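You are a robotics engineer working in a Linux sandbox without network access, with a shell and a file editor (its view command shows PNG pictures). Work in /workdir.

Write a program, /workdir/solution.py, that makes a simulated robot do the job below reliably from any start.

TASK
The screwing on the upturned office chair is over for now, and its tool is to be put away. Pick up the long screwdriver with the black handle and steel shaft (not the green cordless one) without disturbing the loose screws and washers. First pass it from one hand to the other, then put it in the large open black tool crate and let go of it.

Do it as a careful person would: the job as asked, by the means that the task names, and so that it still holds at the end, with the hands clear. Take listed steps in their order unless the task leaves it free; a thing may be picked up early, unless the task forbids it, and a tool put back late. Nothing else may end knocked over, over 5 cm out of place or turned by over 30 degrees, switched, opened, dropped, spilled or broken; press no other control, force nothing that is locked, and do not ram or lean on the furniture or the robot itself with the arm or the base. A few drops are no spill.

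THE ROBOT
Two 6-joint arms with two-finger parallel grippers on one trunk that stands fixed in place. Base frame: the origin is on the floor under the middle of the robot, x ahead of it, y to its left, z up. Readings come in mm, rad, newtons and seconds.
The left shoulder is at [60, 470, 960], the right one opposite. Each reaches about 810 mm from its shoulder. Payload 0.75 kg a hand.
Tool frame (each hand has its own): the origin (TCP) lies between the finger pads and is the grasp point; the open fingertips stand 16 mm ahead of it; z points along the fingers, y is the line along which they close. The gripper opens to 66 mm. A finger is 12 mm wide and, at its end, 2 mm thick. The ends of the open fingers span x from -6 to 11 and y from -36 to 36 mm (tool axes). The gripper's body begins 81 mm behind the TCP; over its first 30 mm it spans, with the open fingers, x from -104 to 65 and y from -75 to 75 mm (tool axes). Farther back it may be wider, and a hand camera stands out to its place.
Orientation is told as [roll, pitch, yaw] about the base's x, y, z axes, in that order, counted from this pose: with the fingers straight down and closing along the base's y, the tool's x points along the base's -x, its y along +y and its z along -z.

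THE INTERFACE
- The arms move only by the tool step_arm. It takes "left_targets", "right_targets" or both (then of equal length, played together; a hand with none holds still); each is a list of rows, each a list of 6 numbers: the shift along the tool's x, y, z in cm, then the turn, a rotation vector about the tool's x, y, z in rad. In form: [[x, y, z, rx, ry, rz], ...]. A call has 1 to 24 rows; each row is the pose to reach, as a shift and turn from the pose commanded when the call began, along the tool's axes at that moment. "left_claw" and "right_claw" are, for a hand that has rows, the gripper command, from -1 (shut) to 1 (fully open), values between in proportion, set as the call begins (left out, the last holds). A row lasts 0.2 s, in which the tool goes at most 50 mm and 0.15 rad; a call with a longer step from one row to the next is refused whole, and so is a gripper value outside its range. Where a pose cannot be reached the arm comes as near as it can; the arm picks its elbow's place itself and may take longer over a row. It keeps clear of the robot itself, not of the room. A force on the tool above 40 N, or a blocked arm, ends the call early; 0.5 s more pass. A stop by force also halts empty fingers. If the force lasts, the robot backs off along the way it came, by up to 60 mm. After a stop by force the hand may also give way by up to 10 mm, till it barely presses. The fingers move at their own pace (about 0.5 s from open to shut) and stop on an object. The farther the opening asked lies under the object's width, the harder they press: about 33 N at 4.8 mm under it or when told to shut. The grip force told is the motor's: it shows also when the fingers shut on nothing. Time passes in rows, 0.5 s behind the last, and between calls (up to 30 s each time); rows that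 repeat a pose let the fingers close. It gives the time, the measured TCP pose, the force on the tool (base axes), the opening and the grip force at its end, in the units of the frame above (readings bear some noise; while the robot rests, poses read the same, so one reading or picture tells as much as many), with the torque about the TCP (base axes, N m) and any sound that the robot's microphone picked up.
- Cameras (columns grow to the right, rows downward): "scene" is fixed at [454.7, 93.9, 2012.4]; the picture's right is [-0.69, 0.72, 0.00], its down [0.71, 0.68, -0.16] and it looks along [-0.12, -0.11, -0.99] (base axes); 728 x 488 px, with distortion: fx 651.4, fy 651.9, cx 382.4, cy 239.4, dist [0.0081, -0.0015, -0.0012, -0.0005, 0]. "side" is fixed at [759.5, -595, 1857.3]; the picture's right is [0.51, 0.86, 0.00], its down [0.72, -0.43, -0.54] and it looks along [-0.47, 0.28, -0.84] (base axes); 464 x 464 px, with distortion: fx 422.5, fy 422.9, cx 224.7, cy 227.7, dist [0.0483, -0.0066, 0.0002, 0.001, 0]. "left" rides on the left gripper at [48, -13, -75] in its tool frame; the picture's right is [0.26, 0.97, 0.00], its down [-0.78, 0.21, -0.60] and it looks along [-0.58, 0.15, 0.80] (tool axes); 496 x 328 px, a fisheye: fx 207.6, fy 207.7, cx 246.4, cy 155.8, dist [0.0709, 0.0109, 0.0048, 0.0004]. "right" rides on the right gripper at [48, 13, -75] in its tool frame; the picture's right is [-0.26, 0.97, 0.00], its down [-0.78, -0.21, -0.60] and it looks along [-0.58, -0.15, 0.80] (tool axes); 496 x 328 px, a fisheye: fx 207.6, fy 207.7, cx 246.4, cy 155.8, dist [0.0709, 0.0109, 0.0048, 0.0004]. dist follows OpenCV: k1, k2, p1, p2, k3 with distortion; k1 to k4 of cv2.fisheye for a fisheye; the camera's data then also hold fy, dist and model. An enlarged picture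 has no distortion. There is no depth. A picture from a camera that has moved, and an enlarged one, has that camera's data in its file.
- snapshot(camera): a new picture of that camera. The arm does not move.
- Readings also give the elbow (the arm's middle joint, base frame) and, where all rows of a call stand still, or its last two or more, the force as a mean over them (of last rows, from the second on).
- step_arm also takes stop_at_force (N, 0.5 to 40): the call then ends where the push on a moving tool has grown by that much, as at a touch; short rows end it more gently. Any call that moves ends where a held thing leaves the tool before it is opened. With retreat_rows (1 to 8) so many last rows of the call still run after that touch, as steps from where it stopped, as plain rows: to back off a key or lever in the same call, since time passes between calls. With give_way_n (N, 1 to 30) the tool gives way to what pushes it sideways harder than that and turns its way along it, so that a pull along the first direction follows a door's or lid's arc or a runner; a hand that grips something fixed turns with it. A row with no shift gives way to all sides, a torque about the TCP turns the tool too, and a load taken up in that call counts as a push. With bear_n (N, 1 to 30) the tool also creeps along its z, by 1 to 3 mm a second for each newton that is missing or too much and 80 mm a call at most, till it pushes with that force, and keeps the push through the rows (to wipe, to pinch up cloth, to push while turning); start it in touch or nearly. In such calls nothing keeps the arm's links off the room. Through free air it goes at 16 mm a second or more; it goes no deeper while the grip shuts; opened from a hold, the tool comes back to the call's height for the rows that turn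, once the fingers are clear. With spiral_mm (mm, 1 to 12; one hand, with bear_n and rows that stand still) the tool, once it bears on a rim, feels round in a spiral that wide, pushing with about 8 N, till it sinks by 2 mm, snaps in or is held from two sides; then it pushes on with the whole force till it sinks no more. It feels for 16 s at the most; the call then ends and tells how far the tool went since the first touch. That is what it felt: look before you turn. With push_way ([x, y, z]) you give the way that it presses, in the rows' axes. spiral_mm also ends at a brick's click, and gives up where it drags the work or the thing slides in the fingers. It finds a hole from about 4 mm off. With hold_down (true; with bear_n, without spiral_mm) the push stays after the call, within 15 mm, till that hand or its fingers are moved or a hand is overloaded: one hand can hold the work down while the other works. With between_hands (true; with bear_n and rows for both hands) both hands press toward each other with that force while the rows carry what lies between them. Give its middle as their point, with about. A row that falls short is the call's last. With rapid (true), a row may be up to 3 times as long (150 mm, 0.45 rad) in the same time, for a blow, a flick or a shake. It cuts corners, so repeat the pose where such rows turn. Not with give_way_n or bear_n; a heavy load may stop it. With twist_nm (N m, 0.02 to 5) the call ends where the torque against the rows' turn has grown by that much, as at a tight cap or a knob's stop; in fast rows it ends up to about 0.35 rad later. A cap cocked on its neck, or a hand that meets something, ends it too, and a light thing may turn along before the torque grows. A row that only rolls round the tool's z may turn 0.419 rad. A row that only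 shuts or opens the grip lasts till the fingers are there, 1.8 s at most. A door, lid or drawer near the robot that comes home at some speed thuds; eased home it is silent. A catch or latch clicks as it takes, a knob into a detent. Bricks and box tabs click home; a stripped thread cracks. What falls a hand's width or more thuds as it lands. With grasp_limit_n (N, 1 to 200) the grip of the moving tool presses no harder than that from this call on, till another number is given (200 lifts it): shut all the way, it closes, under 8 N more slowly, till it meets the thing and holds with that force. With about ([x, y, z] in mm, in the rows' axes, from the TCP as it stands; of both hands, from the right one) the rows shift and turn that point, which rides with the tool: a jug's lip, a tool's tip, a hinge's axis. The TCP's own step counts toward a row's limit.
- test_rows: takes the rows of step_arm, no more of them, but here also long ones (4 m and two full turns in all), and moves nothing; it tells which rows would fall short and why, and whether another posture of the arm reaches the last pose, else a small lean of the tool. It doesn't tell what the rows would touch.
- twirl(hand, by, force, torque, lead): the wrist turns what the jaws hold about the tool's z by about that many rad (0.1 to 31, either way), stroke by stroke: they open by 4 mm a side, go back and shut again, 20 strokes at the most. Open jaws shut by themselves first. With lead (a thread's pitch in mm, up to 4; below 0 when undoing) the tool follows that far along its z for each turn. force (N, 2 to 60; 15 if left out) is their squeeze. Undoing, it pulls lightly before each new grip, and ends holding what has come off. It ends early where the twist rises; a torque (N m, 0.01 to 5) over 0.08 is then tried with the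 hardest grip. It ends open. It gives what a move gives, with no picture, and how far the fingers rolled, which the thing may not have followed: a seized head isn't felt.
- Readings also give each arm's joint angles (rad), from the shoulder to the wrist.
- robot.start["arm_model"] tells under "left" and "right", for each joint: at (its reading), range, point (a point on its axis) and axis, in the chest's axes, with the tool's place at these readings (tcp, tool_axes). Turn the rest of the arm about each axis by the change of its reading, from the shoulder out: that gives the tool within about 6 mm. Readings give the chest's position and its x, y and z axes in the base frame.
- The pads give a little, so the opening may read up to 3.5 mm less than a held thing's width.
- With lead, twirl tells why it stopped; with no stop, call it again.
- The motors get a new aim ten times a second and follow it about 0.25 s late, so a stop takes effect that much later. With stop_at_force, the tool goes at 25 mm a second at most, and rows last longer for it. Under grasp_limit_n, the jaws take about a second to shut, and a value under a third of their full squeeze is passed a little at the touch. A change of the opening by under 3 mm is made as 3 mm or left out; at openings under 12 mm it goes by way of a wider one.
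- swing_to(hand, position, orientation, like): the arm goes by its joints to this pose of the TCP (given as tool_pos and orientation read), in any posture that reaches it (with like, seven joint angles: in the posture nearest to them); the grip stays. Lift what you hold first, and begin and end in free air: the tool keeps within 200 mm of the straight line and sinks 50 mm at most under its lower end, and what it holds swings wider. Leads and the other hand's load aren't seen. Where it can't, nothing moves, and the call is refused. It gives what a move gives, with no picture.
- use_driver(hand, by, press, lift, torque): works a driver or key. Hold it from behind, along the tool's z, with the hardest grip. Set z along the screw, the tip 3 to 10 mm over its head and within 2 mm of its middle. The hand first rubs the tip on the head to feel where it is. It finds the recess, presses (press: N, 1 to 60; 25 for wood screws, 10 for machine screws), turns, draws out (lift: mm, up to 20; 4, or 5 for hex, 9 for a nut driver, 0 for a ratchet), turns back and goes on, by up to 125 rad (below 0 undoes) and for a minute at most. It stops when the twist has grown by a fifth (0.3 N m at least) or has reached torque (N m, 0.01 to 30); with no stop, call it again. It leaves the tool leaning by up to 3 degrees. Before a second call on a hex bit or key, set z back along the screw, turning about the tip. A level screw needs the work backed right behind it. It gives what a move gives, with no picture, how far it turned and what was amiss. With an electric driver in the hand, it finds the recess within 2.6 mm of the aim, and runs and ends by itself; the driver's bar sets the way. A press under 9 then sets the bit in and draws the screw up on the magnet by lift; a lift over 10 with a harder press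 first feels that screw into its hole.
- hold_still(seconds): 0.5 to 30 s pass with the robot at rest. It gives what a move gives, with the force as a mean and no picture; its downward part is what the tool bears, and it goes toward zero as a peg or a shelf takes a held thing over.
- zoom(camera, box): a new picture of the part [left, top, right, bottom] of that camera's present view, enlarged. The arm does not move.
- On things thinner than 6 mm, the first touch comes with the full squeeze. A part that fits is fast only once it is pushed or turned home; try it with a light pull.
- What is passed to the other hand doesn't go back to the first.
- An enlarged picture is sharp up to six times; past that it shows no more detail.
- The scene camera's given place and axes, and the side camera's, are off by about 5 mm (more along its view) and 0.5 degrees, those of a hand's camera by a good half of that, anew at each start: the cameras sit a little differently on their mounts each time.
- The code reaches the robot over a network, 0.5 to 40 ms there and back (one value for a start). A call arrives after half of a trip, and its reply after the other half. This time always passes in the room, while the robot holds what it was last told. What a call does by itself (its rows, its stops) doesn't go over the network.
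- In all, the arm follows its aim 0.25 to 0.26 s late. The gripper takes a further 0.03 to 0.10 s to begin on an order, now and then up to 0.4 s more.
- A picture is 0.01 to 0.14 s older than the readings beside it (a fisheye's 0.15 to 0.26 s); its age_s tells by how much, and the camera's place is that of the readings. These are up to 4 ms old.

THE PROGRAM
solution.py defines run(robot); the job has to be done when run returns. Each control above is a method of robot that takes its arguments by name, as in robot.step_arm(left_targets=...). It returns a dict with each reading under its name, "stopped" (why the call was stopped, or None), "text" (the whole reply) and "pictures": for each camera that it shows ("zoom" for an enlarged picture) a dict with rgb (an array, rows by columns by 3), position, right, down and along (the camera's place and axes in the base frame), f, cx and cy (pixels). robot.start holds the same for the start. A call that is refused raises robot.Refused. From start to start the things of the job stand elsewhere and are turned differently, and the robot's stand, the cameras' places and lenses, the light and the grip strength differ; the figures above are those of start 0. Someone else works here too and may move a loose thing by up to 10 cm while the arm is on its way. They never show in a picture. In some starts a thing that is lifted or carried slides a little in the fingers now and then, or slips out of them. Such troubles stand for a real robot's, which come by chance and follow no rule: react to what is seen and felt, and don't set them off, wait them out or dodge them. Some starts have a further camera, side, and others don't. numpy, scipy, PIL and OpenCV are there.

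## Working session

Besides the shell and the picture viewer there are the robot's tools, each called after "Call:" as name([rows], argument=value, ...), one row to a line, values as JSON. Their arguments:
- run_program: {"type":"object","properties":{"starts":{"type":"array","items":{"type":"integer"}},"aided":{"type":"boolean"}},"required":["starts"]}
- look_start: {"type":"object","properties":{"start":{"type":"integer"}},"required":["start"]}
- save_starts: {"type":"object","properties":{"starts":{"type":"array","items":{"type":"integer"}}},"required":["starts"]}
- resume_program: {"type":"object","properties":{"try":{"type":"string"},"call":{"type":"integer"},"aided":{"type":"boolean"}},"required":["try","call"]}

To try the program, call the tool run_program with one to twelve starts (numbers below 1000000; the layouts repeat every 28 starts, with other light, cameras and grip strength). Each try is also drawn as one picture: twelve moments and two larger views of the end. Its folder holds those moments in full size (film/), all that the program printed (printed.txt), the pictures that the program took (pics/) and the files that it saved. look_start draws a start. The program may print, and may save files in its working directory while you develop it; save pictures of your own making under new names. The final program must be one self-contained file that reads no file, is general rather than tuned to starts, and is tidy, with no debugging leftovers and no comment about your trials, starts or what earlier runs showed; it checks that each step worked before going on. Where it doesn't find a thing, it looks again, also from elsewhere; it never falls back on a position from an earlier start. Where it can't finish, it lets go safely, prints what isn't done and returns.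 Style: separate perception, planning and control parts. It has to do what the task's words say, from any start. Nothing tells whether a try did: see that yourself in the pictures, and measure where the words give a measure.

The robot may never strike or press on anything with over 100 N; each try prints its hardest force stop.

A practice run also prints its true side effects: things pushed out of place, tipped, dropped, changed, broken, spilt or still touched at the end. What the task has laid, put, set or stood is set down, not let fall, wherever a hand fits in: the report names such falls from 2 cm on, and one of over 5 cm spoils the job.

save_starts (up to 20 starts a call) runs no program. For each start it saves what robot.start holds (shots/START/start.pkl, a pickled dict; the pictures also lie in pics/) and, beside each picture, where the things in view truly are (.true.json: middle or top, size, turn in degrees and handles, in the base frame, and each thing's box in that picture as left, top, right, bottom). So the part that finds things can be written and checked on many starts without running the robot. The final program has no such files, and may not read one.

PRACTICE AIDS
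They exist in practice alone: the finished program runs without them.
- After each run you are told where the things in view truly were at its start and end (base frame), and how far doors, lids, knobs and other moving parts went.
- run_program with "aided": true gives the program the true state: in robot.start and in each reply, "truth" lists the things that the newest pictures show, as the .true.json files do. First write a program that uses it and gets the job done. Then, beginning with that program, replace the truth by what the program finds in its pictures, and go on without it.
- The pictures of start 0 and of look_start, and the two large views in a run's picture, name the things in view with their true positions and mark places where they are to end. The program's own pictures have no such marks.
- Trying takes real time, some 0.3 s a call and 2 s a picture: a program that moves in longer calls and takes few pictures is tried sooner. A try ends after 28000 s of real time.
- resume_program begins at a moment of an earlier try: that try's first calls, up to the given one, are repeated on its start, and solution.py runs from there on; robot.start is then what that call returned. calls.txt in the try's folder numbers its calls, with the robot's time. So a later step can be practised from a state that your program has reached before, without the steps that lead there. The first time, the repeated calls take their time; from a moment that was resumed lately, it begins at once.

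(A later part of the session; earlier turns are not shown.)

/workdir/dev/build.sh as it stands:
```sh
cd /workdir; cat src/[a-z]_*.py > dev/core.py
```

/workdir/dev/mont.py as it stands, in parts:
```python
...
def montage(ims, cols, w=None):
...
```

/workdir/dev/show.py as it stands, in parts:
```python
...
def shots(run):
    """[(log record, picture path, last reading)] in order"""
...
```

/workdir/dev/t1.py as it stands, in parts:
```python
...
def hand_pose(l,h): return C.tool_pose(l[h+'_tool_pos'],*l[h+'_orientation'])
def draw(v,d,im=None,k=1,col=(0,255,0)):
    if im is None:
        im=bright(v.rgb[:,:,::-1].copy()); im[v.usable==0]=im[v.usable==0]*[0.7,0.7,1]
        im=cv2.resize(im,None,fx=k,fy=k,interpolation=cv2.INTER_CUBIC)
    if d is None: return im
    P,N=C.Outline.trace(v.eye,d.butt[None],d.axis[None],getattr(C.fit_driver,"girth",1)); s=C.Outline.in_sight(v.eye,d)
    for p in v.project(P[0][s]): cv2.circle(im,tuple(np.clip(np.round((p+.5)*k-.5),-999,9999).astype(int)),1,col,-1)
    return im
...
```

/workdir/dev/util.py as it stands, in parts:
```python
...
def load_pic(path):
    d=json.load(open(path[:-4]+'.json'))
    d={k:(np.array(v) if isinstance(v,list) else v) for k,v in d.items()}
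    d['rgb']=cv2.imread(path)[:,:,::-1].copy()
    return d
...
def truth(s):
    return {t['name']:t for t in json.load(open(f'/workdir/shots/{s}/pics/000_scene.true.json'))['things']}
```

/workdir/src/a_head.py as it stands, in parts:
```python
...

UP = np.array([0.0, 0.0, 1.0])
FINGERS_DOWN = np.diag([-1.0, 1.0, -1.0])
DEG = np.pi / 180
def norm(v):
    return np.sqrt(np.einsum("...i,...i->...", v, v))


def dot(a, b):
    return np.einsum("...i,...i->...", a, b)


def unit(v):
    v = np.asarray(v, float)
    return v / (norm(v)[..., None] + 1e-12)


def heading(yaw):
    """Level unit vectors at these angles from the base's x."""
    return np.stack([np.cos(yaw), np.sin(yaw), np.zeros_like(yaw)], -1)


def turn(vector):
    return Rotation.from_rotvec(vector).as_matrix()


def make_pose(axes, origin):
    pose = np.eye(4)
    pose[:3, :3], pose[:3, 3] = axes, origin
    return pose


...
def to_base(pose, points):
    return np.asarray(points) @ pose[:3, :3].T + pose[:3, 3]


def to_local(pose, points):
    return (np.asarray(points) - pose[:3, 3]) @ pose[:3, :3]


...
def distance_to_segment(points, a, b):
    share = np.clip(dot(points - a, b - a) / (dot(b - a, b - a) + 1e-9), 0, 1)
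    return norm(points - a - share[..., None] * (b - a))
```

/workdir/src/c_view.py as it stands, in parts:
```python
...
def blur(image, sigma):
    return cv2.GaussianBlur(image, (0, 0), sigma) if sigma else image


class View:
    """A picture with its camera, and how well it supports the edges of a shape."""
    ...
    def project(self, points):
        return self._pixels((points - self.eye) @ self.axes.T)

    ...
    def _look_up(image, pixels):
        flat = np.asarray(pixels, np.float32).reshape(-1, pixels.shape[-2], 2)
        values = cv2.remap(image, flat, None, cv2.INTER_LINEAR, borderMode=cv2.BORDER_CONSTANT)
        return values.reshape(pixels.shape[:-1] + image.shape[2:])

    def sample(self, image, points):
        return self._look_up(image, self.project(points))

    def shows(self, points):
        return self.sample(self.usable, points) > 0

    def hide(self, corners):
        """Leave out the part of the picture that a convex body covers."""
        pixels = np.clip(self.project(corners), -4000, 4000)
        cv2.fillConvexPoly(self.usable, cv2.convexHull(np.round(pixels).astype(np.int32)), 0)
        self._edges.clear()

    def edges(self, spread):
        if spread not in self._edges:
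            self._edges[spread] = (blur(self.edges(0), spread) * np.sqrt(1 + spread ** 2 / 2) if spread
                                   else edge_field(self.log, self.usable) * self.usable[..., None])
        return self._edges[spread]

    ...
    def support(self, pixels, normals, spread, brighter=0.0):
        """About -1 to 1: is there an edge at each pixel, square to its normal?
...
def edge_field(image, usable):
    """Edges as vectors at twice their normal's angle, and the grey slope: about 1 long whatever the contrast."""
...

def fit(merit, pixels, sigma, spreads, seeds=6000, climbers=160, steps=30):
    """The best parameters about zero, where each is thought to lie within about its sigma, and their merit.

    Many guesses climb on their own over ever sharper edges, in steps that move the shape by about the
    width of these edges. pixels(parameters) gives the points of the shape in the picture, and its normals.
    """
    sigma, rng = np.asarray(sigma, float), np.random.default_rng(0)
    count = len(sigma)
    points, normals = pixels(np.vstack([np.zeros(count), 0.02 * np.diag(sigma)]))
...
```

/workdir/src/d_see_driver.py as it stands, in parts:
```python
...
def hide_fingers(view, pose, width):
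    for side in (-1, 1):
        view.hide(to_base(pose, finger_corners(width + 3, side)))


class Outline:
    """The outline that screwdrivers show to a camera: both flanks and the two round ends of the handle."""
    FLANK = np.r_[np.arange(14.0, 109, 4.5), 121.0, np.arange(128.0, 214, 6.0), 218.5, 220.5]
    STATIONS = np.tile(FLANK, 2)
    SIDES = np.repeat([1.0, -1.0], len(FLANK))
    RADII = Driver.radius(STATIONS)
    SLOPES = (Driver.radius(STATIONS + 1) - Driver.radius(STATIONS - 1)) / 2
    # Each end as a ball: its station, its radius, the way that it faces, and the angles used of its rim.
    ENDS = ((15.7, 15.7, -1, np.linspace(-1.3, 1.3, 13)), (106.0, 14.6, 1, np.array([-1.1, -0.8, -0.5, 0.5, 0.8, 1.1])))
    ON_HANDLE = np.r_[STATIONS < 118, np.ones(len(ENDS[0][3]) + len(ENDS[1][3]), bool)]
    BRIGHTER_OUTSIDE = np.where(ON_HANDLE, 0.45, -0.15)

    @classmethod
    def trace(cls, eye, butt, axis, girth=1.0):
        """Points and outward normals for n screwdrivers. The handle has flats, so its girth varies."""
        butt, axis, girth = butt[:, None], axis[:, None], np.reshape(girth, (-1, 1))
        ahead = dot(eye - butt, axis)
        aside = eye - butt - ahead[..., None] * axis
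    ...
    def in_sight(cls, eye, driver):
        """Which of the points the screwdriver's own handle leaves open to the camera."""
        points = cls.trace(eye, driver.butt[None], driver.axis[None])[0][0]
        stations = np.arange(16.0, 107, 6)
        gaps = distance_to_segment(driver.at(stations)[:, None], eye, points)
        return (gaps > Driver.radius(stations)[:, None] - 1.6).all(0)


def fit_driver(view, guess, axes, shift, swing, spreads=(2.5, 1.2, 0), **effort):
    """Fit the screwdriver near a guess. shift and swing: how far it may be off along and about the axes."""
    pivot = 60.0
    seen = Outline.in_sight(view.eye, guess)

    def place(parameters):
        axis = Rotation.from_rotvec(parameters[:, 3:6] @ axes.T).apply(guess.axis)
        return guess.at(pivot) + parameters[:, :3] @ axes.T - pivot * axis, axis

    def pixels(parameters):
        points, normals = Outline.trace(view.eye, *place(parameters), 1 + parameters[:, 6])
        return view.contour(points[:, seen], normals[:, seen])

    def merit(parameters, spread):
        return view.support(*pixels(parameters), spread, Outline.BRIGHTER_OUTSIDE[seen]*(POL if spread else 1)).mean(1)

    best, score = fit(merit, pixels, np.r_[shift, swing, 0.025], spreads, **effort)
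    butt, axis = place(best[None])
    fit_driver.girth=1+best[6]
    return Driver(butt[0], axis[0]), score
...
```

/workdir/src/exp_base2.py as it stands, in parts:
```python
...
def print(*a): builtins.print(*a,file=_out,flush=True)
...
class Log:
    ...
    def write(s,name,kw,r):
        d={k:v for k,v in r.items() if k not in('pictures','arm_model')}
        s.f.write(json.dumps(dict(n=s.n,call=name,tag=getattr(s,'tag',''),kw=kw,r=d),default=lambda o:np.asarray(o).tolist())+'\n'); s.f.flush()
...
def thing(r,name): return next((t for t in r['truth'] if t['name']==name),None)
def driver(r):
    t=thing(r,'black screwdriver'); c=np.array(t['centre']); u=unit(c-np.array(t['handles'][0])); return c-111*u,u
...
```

View /workdir/dev/v.png

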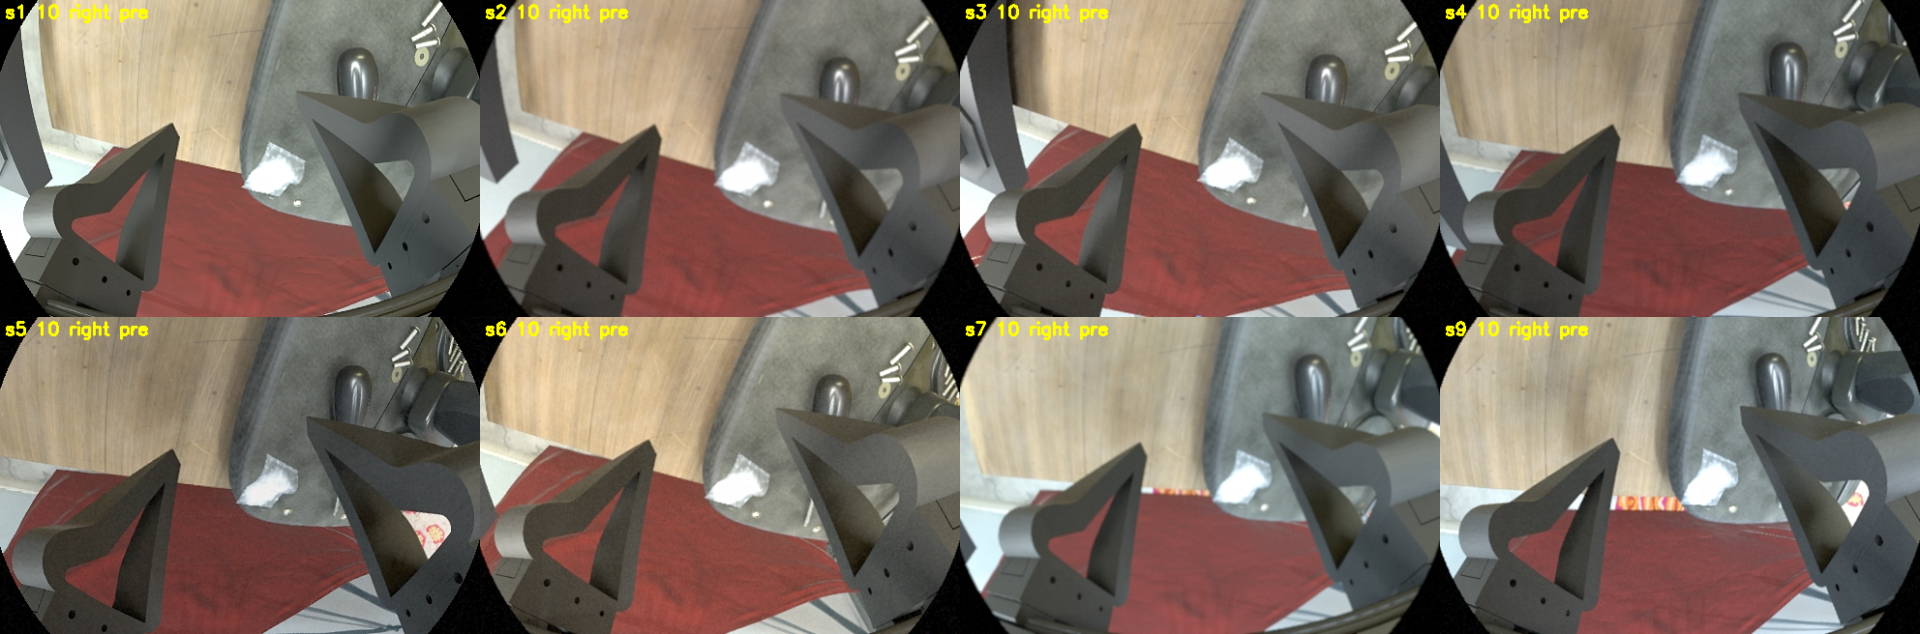

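```bash
cd /workdir && cat > src/b_driver.py <<'EOF'


# ---------------------------------------------------------------------------------------------
# The shapes of things
# ---------------------------------------------------------------------------------------------

TABLE = 750.0
PLATFORM, PLATFORM_EDGE = 835.0, 170.0


@dataclass(frozen=True)
class Driver:
    """The screwdriver: the butt of its handle and the direction to its tip."""
    butt: np.ndarray
    axis: np.ndarray

    # A station is a distance from the butt.
    LENGTH, HANDLE, BELLY, WAIST = 222.0, 118.0, 33.0, 86.0
    PROFILE = np.array([[0, 0], [1, 5.5], [4, 10.5], [8, 13.6], [15, 16.0], [22, 17.1], [30, 17.4], [45, 16.8],
                        [60, 14.8], [75, 12.4], [85, 11.5], [95, 12.6], [108, 14.8], [113, 13.8], [117, 9.0],
                        [118, 5.2], [124.5, 5.2], [125, 3.0], [217, 3.0], [222, 0.5]])
    # Lying on a level top: the height of its axis at the butt, and the slope towards the tip.
    REST_HEIGHT, REST_SLOPE = 16.8, -0.035

    @classmethod
    def radius(cls, station):
        return np.interp(station, *cls.PROFILE.T)

    @classmethod
    def lying(cls, place, way, station):
        """On a level top, with this station over the place."""
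        axis = unit(unit(way * LEVEL) + cls.REST_SLOPE * UP)
        return cls(place - station * axis * LEVEL + cls.REST_HEIGHT * UP, axis)

    def at(self, station):
        return self.butt + np.asarray(station, float)[..., None] * self.axis

    def moved(self, pose):
        return Driver(to_base(pose, self.butt), pose[:3, :3] @ self.axis)

    def seen_from(self, pose):
        return self.moved(np.linalg.inv(pose))

    def gap(self, other):
        """How far apart the two lie, at the worse end."""
        return norm(self.at([0, self.LENGTH]) - other.at([0, self.LENGTH])).max()
EOF
cat > src/b_more.py <<'EOF'


def wire(corners, step=14.0):
    """Rows of a point and the direction there, along a chain of corners."""
    corners, rows = np.asarray(corners, float), []
    for a, b in zip(corners[:-1], corners[1:]):
        count = max(1, round(norm(b - a) / step))
        rows += [np.r_[a + (k + 0.5) / count * (b - a), unit(b - a)] for k in range(count)]
    return np.array(rows)


def ring(corners, z):
    return [[x, y, z] for x, y in [*corners, corners[0]]]


def rectangle(x, y, z):
    return ring([(x, y), (-x, y), (-x, -y), (x, -y)], z)


def distance_to_block(beside, above):
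    """From how far a point lies beside a block and how far above it; below zero inside."""
    return np.hypot(np.maximum(beside, 0), np.maximum(above, 0)) + np.minimum(np.maximum(beside, above), 0)


@dataclass(frozen=True)
class Crate:
    """The tool crate. Its frame lies in the middle of its rim, with x along it."""
    pose: np.ndarray

    HALF_LENGTH, HALF_WIDTH, DEPTH = 208.0, 108.0, 97.0
    HEIGHT, NEAREST, TURNS = TABLE + 100, PLATFORM_EDGE + 80, np.arange(0, 180, 3) * DEG
    OUTLINE = wire(rectangle(209, 109, 0))
    WIRE = np.vstack([OUTLINE, wire(rectangle(206, 106, -DEPTH), 28)]
                     + [wire(edge, 25) for edge in zip(rectangle(207, 107, -DEPTH)[:4], rectangle(207, 107, 0))])

    def beyond_edge(self, points):
        """How far outside the walls, seen from above; below zero inside."""
        return (np.abs(to_local(self.pose, points)[..., :2]) - [self.HALF_LENGTH, self.HALF_WIDTH]).max(-1)

    def distance(self, points):
        return distance_to_block(np.abs(self.beyond_edge(points)) - 2, to_local(self.pose, points)[..., 2])


@dataclass(frozen=True)
class Chair:
    """The upturned chair. Its frame lies on the seat under the gas lift, with x towards the backrest."""
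    pose: np.ndarray

    EDGE = [(-303, 0), (-301, 100), (-295, 170), (-280, 210), (-250, 230), (-200, 238), (-120, 232), (-20, 218),
            (70, 203), (145, 188), (178, 168), (195, 135), (199, 80), (202, -100), (199, -170), (188, -210),
            (160, -232), (100, -241), (0, -250), (-80, -252), (-160, -248), (-230, -240), (-268, -222),
            (-286, -190), (-297, -140), (-302, -70)]
    PLATE = [(123, 62), (112, -108), (80, -107), (62, -78), (20, -52), (-70, -50), (-95, -65), (-115, -94),
             (-140, -92), (-128, 104), (-102, 104), (-83, 70), (-55, 51), (20, 48), (60, 40), (90, 62)]
    HEIGHT, NEAREST, TURNS = TABLE + 75, PLATFORM_EDGE + 300, np.arange(-180, 180, 3) * DEG
    OUTLINE = WIRE = np.vstack([wire(ring(EDGE, 0)), wire(ring(PLATE, 0))])
    # What stands on the seat, as two ends and a radius: knob, housing, lever, gas lift, legs and castors.
    LEGS = heading((64.5 + 72 * np.arange(5)) * DEG)
    RODS = ([([-80, 6, 15], [-80, 6, 85], 38), ([-60, 3, 15], [25, -3, 15], 48),
             ([25, -50, 37], [17, -255, 37], 10), ([0, 0, 25], [0, 0, 375], 26)]
            + [(380 * UP, 300 * leg + 405 * UP, 26) for leg in LEGS]
            + [(310 * leg + 420 * UP, 310 * leg + 455 * UP, 40) for leg in LEGS])

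    def rods(self):
        return [(to_base(self.pose, [a, b]), radius) for a, b, radius in self.RODS]

    def beyond_edge(self, points):
        """How far outside the seat, seen from above; below zero inside."""
        corners = np.array(self.EDGE, float)
        outward = unit(np.roll(corners, -1, 0) - corners) @ [[0, 1], [-1, 0]]
        return (to_local(self.pose, points)[..., :2] @ outward.T - dot(corners, outward)).max(-1)

    def distance(self, points):
        return np.min([distance_to_block(self.beyond_edge(points), points[..., 2] - self.HEIGHT)]
                      + [distance_to_segment(points, *ends) - radius for ends, radius in self.rods()], 0)


@dataclass(frozen=True)
class Room:
    chair: Chair
    crate: Crate

    def top(self, points):
        """The height of what a thing would lie on there."""
        return np.select([self.chair.beyond_edge(points) < 0, self.crate.beyond_edge(points) < 0,
                          points[..., 0] < PLATFORM_EDGE], [Chair.HEIGHT, Crate.HEIGHT - Crate.DEPTH, PLATFORM], TABLE)

    def distance(self, points):
        return np.min([self.chair.distance(points), self.crate.distance(points), points[..., 2] - TABLE,
                       distance_to_block(points[..., 0] - PLATFORM_EDGE, points[..., 2] - PLATFORM)], 0)

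    def settle(self, driver):
        """The screwdriver laid flat on the top under it, unless it plainly leans on something."""
        middle = driver.at(Driver.HANDLE / 2)
        flat = Driver.lying(middle * LEVEL + self.top(middle) * UP, driver.axis, Driver.HANDLE / 2)
        return flat if flat.gap(driver) < 35 else driver
EOF
python - <<'EOF'
s=open('src/a_head.py').read()
if 'LEVEL' not in s: s=s.replace("UP = np.array([0.0, 0.0, 1.0])\n","UP, LEVEL = np.array([0.0, 0.0, 1.0]), np.array([1.0, 1.0, 0.0])\n")
open('src/a_head.py','w').write(s)
s=open('src/c_view.py').read()
open('src/c_view.py','w').write(s)
s=open('src/d_see_driver.py').read()
i=s.index('def fit_driver')
s=s[:i].replace('STATIONS < 118','STATIONS < Driver.HANDLE')+'''def fit_driver(view, guess, axes, shift, swing, **effort):
    """The screwdriver near a guess, and how well it fits.

    shift and swing: how far the guess may be off along the axes, and about them in degrees.
    """
    pivot = Driver.HANDLE / 2
    seen = Outline.in_sight(view.eye, guess)

    def place(parameters):
        axis = Rotation.from_rotvec(parameters[:, 3:6] @ axes.T).apply(guess.axis)
        return guess.at(pivot) + parameters[:, :3] @ axes.T - pivot * axis, axis

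    def contour(parameters):
        points, normals = Outline.trace(view.eye, *place(parameters), 1 + parameters[:, 6])
        return view.contour(points[:, seen], normals[:, seen])

    best, score = fit(view, contour, np.r_[shift, np.multiply(swing, DEG), 0.025], (2.5, 1.2, 0),
                      Outline.BRIGHTER_OUTSIDE[seen], **effort)
    butt, axis = place(best[None])
    return Driver(butt[0], axis[0]), score


def fit_wire(view, thing, shift, swing, **effort):
    """The crate or chair near a guess, and how well it fits. shift and swing go by the base's axes."""
    def place(parameters):
        axes = Rotation.from_rotvec(parameters[:, 3:]).as_matrix() @ thing.pose[:3, :3]
        return axes, thing.pose[:3, 3] + parameters[:, :3]

    def contour(parameters):
        axes, origins = place(parameters)
        points = thing.WIRE[:, :3] @ axes.swapaxes(1, 2) + origins[:, None]
        return view.contour(points, np.cross(thing.WIRE[:, 3:] @ axes.swapaxes(1, 2), points - view.eye))

    best, score = fit(view, contour, np.r_[shift, np.multiply(swing, DEG)], (2.5, 1.2), **effort)
    axes, origins = place(best[None])
    return replace(thing, pose=make_pose(axes[0], origins[0])), score
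'''
open('src/d_see_driver.py','w').write(s)
s=open('src/c_view.py').read()
i=s.index('def fit(')
s=s[:i]+'''def fit(view, contour, sigma, spreads, brighter=0.0, seeds=6000, climbers=160):
    """The parameters at which a shape fits the view best, and its score. Each lies within about its sigma of zero.

    contour(parameters) gives the shape's pixels and normals. Many guesses climb on their own over ever
    sharper edges, in steps that move the shape by about the width of these edges.
    """
    rng, count = np.random.default_rng(0), len(sigma)
    pixels, normals = contour(np.vstack([np.zeros(count), 0.02 * np.diag(sigma)]))
    slopes = dot(pixels[1:] - pixels[0], normals[0]) * view.shows(pixels[0]) / 0.02
    stiffness, directions = np.linalg.eigh(slopes @ slopes.T / slopes.shape[1])

    def merit(guesses, spread):
        return view.support(*contour(guesses * sigma), spread, brighter).mean(1) - 0.004 * dot(guesses, guesses)

    pool = np.vstack([np.zeros(count), rng.normal(size=(seeds, count))])
    pool = pool[np.argsort(-merit(pool, spreads[0]))[:climbers]]
    for spread in (*spreads, spreads[-1]):
        scores = merit(pool, spread)
        stride = directions / np.sqrt(stiffness / (1 + spread ** 2) + 2)
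        for _ in range(30):
            trial = pool + (rng.normal(size=pool.shape) * rng.uniform(0.1, 0.7, (len(pool), 1))) @ stride.T
            trial_scores = merit(trial, spread)
            better = trial_scores > scores
            pool[better], scores[better] = trial[better], trial_scores[better]
        if spread == spreads[-1]:
            pool = np.repeat(pool[np.argsort(-scores)[:climbers // 8]], 4, 0)
    pixels, normals = contour(pool[:1] * sigma)
    score = view.support(pixels, normals, spreads[-1], brighter).mean() / max(view.shows(pixels).mean(), 0.75)
    return pool[0] * sigma, float(score)
'''
s=s.replace('''    def shows(self, points):
        return self.sample(self.usable, points) > 0
''','''    def shows(self, pixels):
        return self._look_up(self.usable, pixels) > 0
''')
open('src/c_view.py','w').write(s)
EOF
cat > src/e_search.py <<'EOF'


def search_level(view, height, allowed, outline, turns, grain, count):
    """Poses on a level plane at which a flat outline fits the view best.

    allowed(points) tells where its origin may lie. A row of the outline holds a point, the normal
    there, the weight of an edge, and the weight of getting brighter along the normal.
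    """
    places = np.stack(np.meshgrid(np.arange(100, 1000, 10), np.arange(-700, 700, 10), [height]), -1)[:, :, 0]
    places = places[allowed(places) & view.shows(view.project(places))]
    if len(places) < 20:
        return []
    radius = int(norm(outline[:, :2]).max() / grain) + 2
    xs, ys = (np.arange(low - (radius + 1) * grain, high + (radius + 1) * grain, grain)
              for low, high in zip(places.min(0)[:2], places.max(0)[:2]))
    grid = np.stack(np.meshgrid(xs, ys, [height]), -1)[:, :, 0]
    shown = cv2.erode(view.sample(view.usable, grid), np.ones((3, 3), np.uint8))
    field = blur(edge_field(view.sample(view.log, grid), shown) * shown[..., None], grain / 4.5).astype(np.float32)
    inner = grid[radius:-radius, radius:-radius]
    best, best_turn = np.full(inner.shape[:2], -1e9, np.float32), np.zeros(inner.shape[:2])
    for yaw in turns:
        axes = turn(yaw * UP)[:2, :2]
        columns, rows = (np.round(outline[:, :2] @ axes.T / grain).astype(int) + radius).T
        (a, b), (edge, brighter) = (outline[:, 2:4] @ axes.T).T, outline[:, 4:].T
        template = np.zeros((2 * radius + 1, 2 * radius + 1, 4), np.float32)
        np.add.at(template, (rows, columns),
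                  np.stack([edge * (a * a - b * b), edge * 2 * a * b, brighter * a, brighter * b], -1))
        scores = cv2.matchTemplate(field, template, cv2.TM_CCORR)
        best_turn[scores > best] = yaw
        best = np.maximum(best, scores)
    best[~allowed(inner)] = -1e9
    poses = []
    for _ in range(count):
        row, column = np.unravel_index(best.argmax(), best.shape)
        poses.append(make_pose(turn(best_turn[row, column] * UP), inner[row, column]))
        cv2.circle(best, (int(column), int(row)), round(30 / grain), -1e9, -1)
    return poses


def find_furniture(views, kind):
    """The crate or the chair as all the views together show it, and how well."""
    points, ways = kind.OUTLINE[:, :2], kind.OUTLINE[:, 3:]
    outline = np.hstack([points, np.cross(ways, UP)[:, :2], np.tile([1, 0], (len(points), 1))])
    best, best_score = None, 0.0
    for view in views:
        for pose in search_level(view, kind.HEIGHT, lambda places: places[..., 0] > kind.NEAREST, outline,
                                 kind.TURNS, 4.0, 4):
            fits = [fit_wire(other, kind(pose), [15, 15, 6], [0, 0, 3], seeds=600, climbers=24) for other in views]
            weights = np.array([max(score, 0.01) for _, score in fits]) ** 2
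            if weights.sum() > best_score ** 2:
                origin, way = (np.average([thing.pose[:3, k] for thing, _ in fits], 0, weights) for k in (3, 0))
                best = kind(make_pose(turn(np.arctan2(way[1], way[0]) * UP), origin * LEVEL + kind.HEIGHT * UP))
                best_score = weights.sum() ** 0.5
    return best, best_score


def search_driver(view, top, allowed, count=4):
    """Guesses at a screwdriver on a level top: a dark handle and a bright shaft."""
    middle = 14.0
    model = Driver.lying(-middle * UP, heading(0.0), Driver.HANDLE / 2)
    points, normals = (part[0, :, :2] for part in Outline.trace(1e4 * UP, model.butt[None], model.axis[None]))
    normals, handle = unit(normals), Outline.ON_HANDLE[:, None]
    outline = np.hstack([points + ~handle * normals, normals, np.where(handle, [0.3, 1], [0.3, -1])])
    return [model.moved(pose)
            for pose in search_level(view, top + middle, allowed, outline, np.arange(0, 360, 2.5) * DEG, 2.5, count)]


def hide_chair(view, chair):
    """Leave out what the chair's column and legs cover."""
    ball = unit([corner for corner in itertools.product((-1, 0, 1), repeat=3) if any(corner)])
    for ends, radius in chair.rods():
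        view.hide((ends[:, None] + radius * ball).reshape(-1, 3))
EOF
sh dev/build.sh; cat > dev/t11.py <<'EOF'
from t1 import *
from scipy.spatial.transform import Rotation as R
ims=[]
for run in sys.argv[2:]:
    out=run[-2:]
    for d,f,l in shots(run):
        c=d['kw']['camera']
        if f"{c}:{d['tag']}" not in sys.argv[1].split(','): continue
        v=View(load_pic(f)); tr=truth(int(run.split('start')[1])); T=hand_pose(l,c); C.hide_fingers(v,T,l[c+'_width'])
        cr=tr['open tool crate']; crate=C.Crate(C.make_pose(C.turn(cr['yaw']*DEG*C.UP),np.r_[cr['centre'][:2],850]))
        e,sc=C.fit_wire(v,crate,[18,18,10],[4,4,5])
        out+=' | %.2f %s %s'%(sc,np.round(e.pose[:3,3]-crate.pose[:3,3]),np.round(R.from_matrix(e.pose[:3,:3]@crate.pose[:3,:3].T).as_rotvec()/DEG))
        im=draw(v,None)
        for p in v.project(C.to_base(e.pose,e.WIRE[:,:3])): cv2.circle(im,tuple(np.clip(p,-999,9999).astype(int)),2,(0,255,0),-1)
        ims.append(im)
    print(out)
cv2.imwrite('dev/v.png',montage(ims,4,480))
EOF
python dev/t11.py left:over,left:mid runs/006_start[1-7]
```

```text
t1 | 0.30 [-1. -7. -5.] [ 1. -2.  1.] | 0.24 [ 2. -0. -4.] [ 0. -1.  1.]
t2 | 0.30 [ -3. -16.  -4.] [-1. -2.  3.] | 0.26 [ -2. -19.  -5.] [-1. -1.  0.]
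t3 | 0.32 [ 0.  4. -9.] [ 2. -3.  2.] | 0.26 [  2. -10. -10.] [ 2. -2.  3.]
t4 | 0.29 [-8. -4. -1.] [-4.  1.  1.] | 0.21 [ -3. -16.   0.] [-2.  2. -0.]
t5 | 0.31 [-5. -4. -3.] [-2.  2.  0.] | 0.26 [ -4. -11.  -3.] [-1.  1.  1.]
t6 | 0.32 [-4. 10. -3.] [ 3. -1.  1.] | 0.26 [ 1.  9. -3.] [2. 1. 1.]
t7 | 0.31 [-2. -7. -6.] [-2. -3.  1.] | 0.24 [  3. -18.  -6.] [-1. -1.  2.]
```

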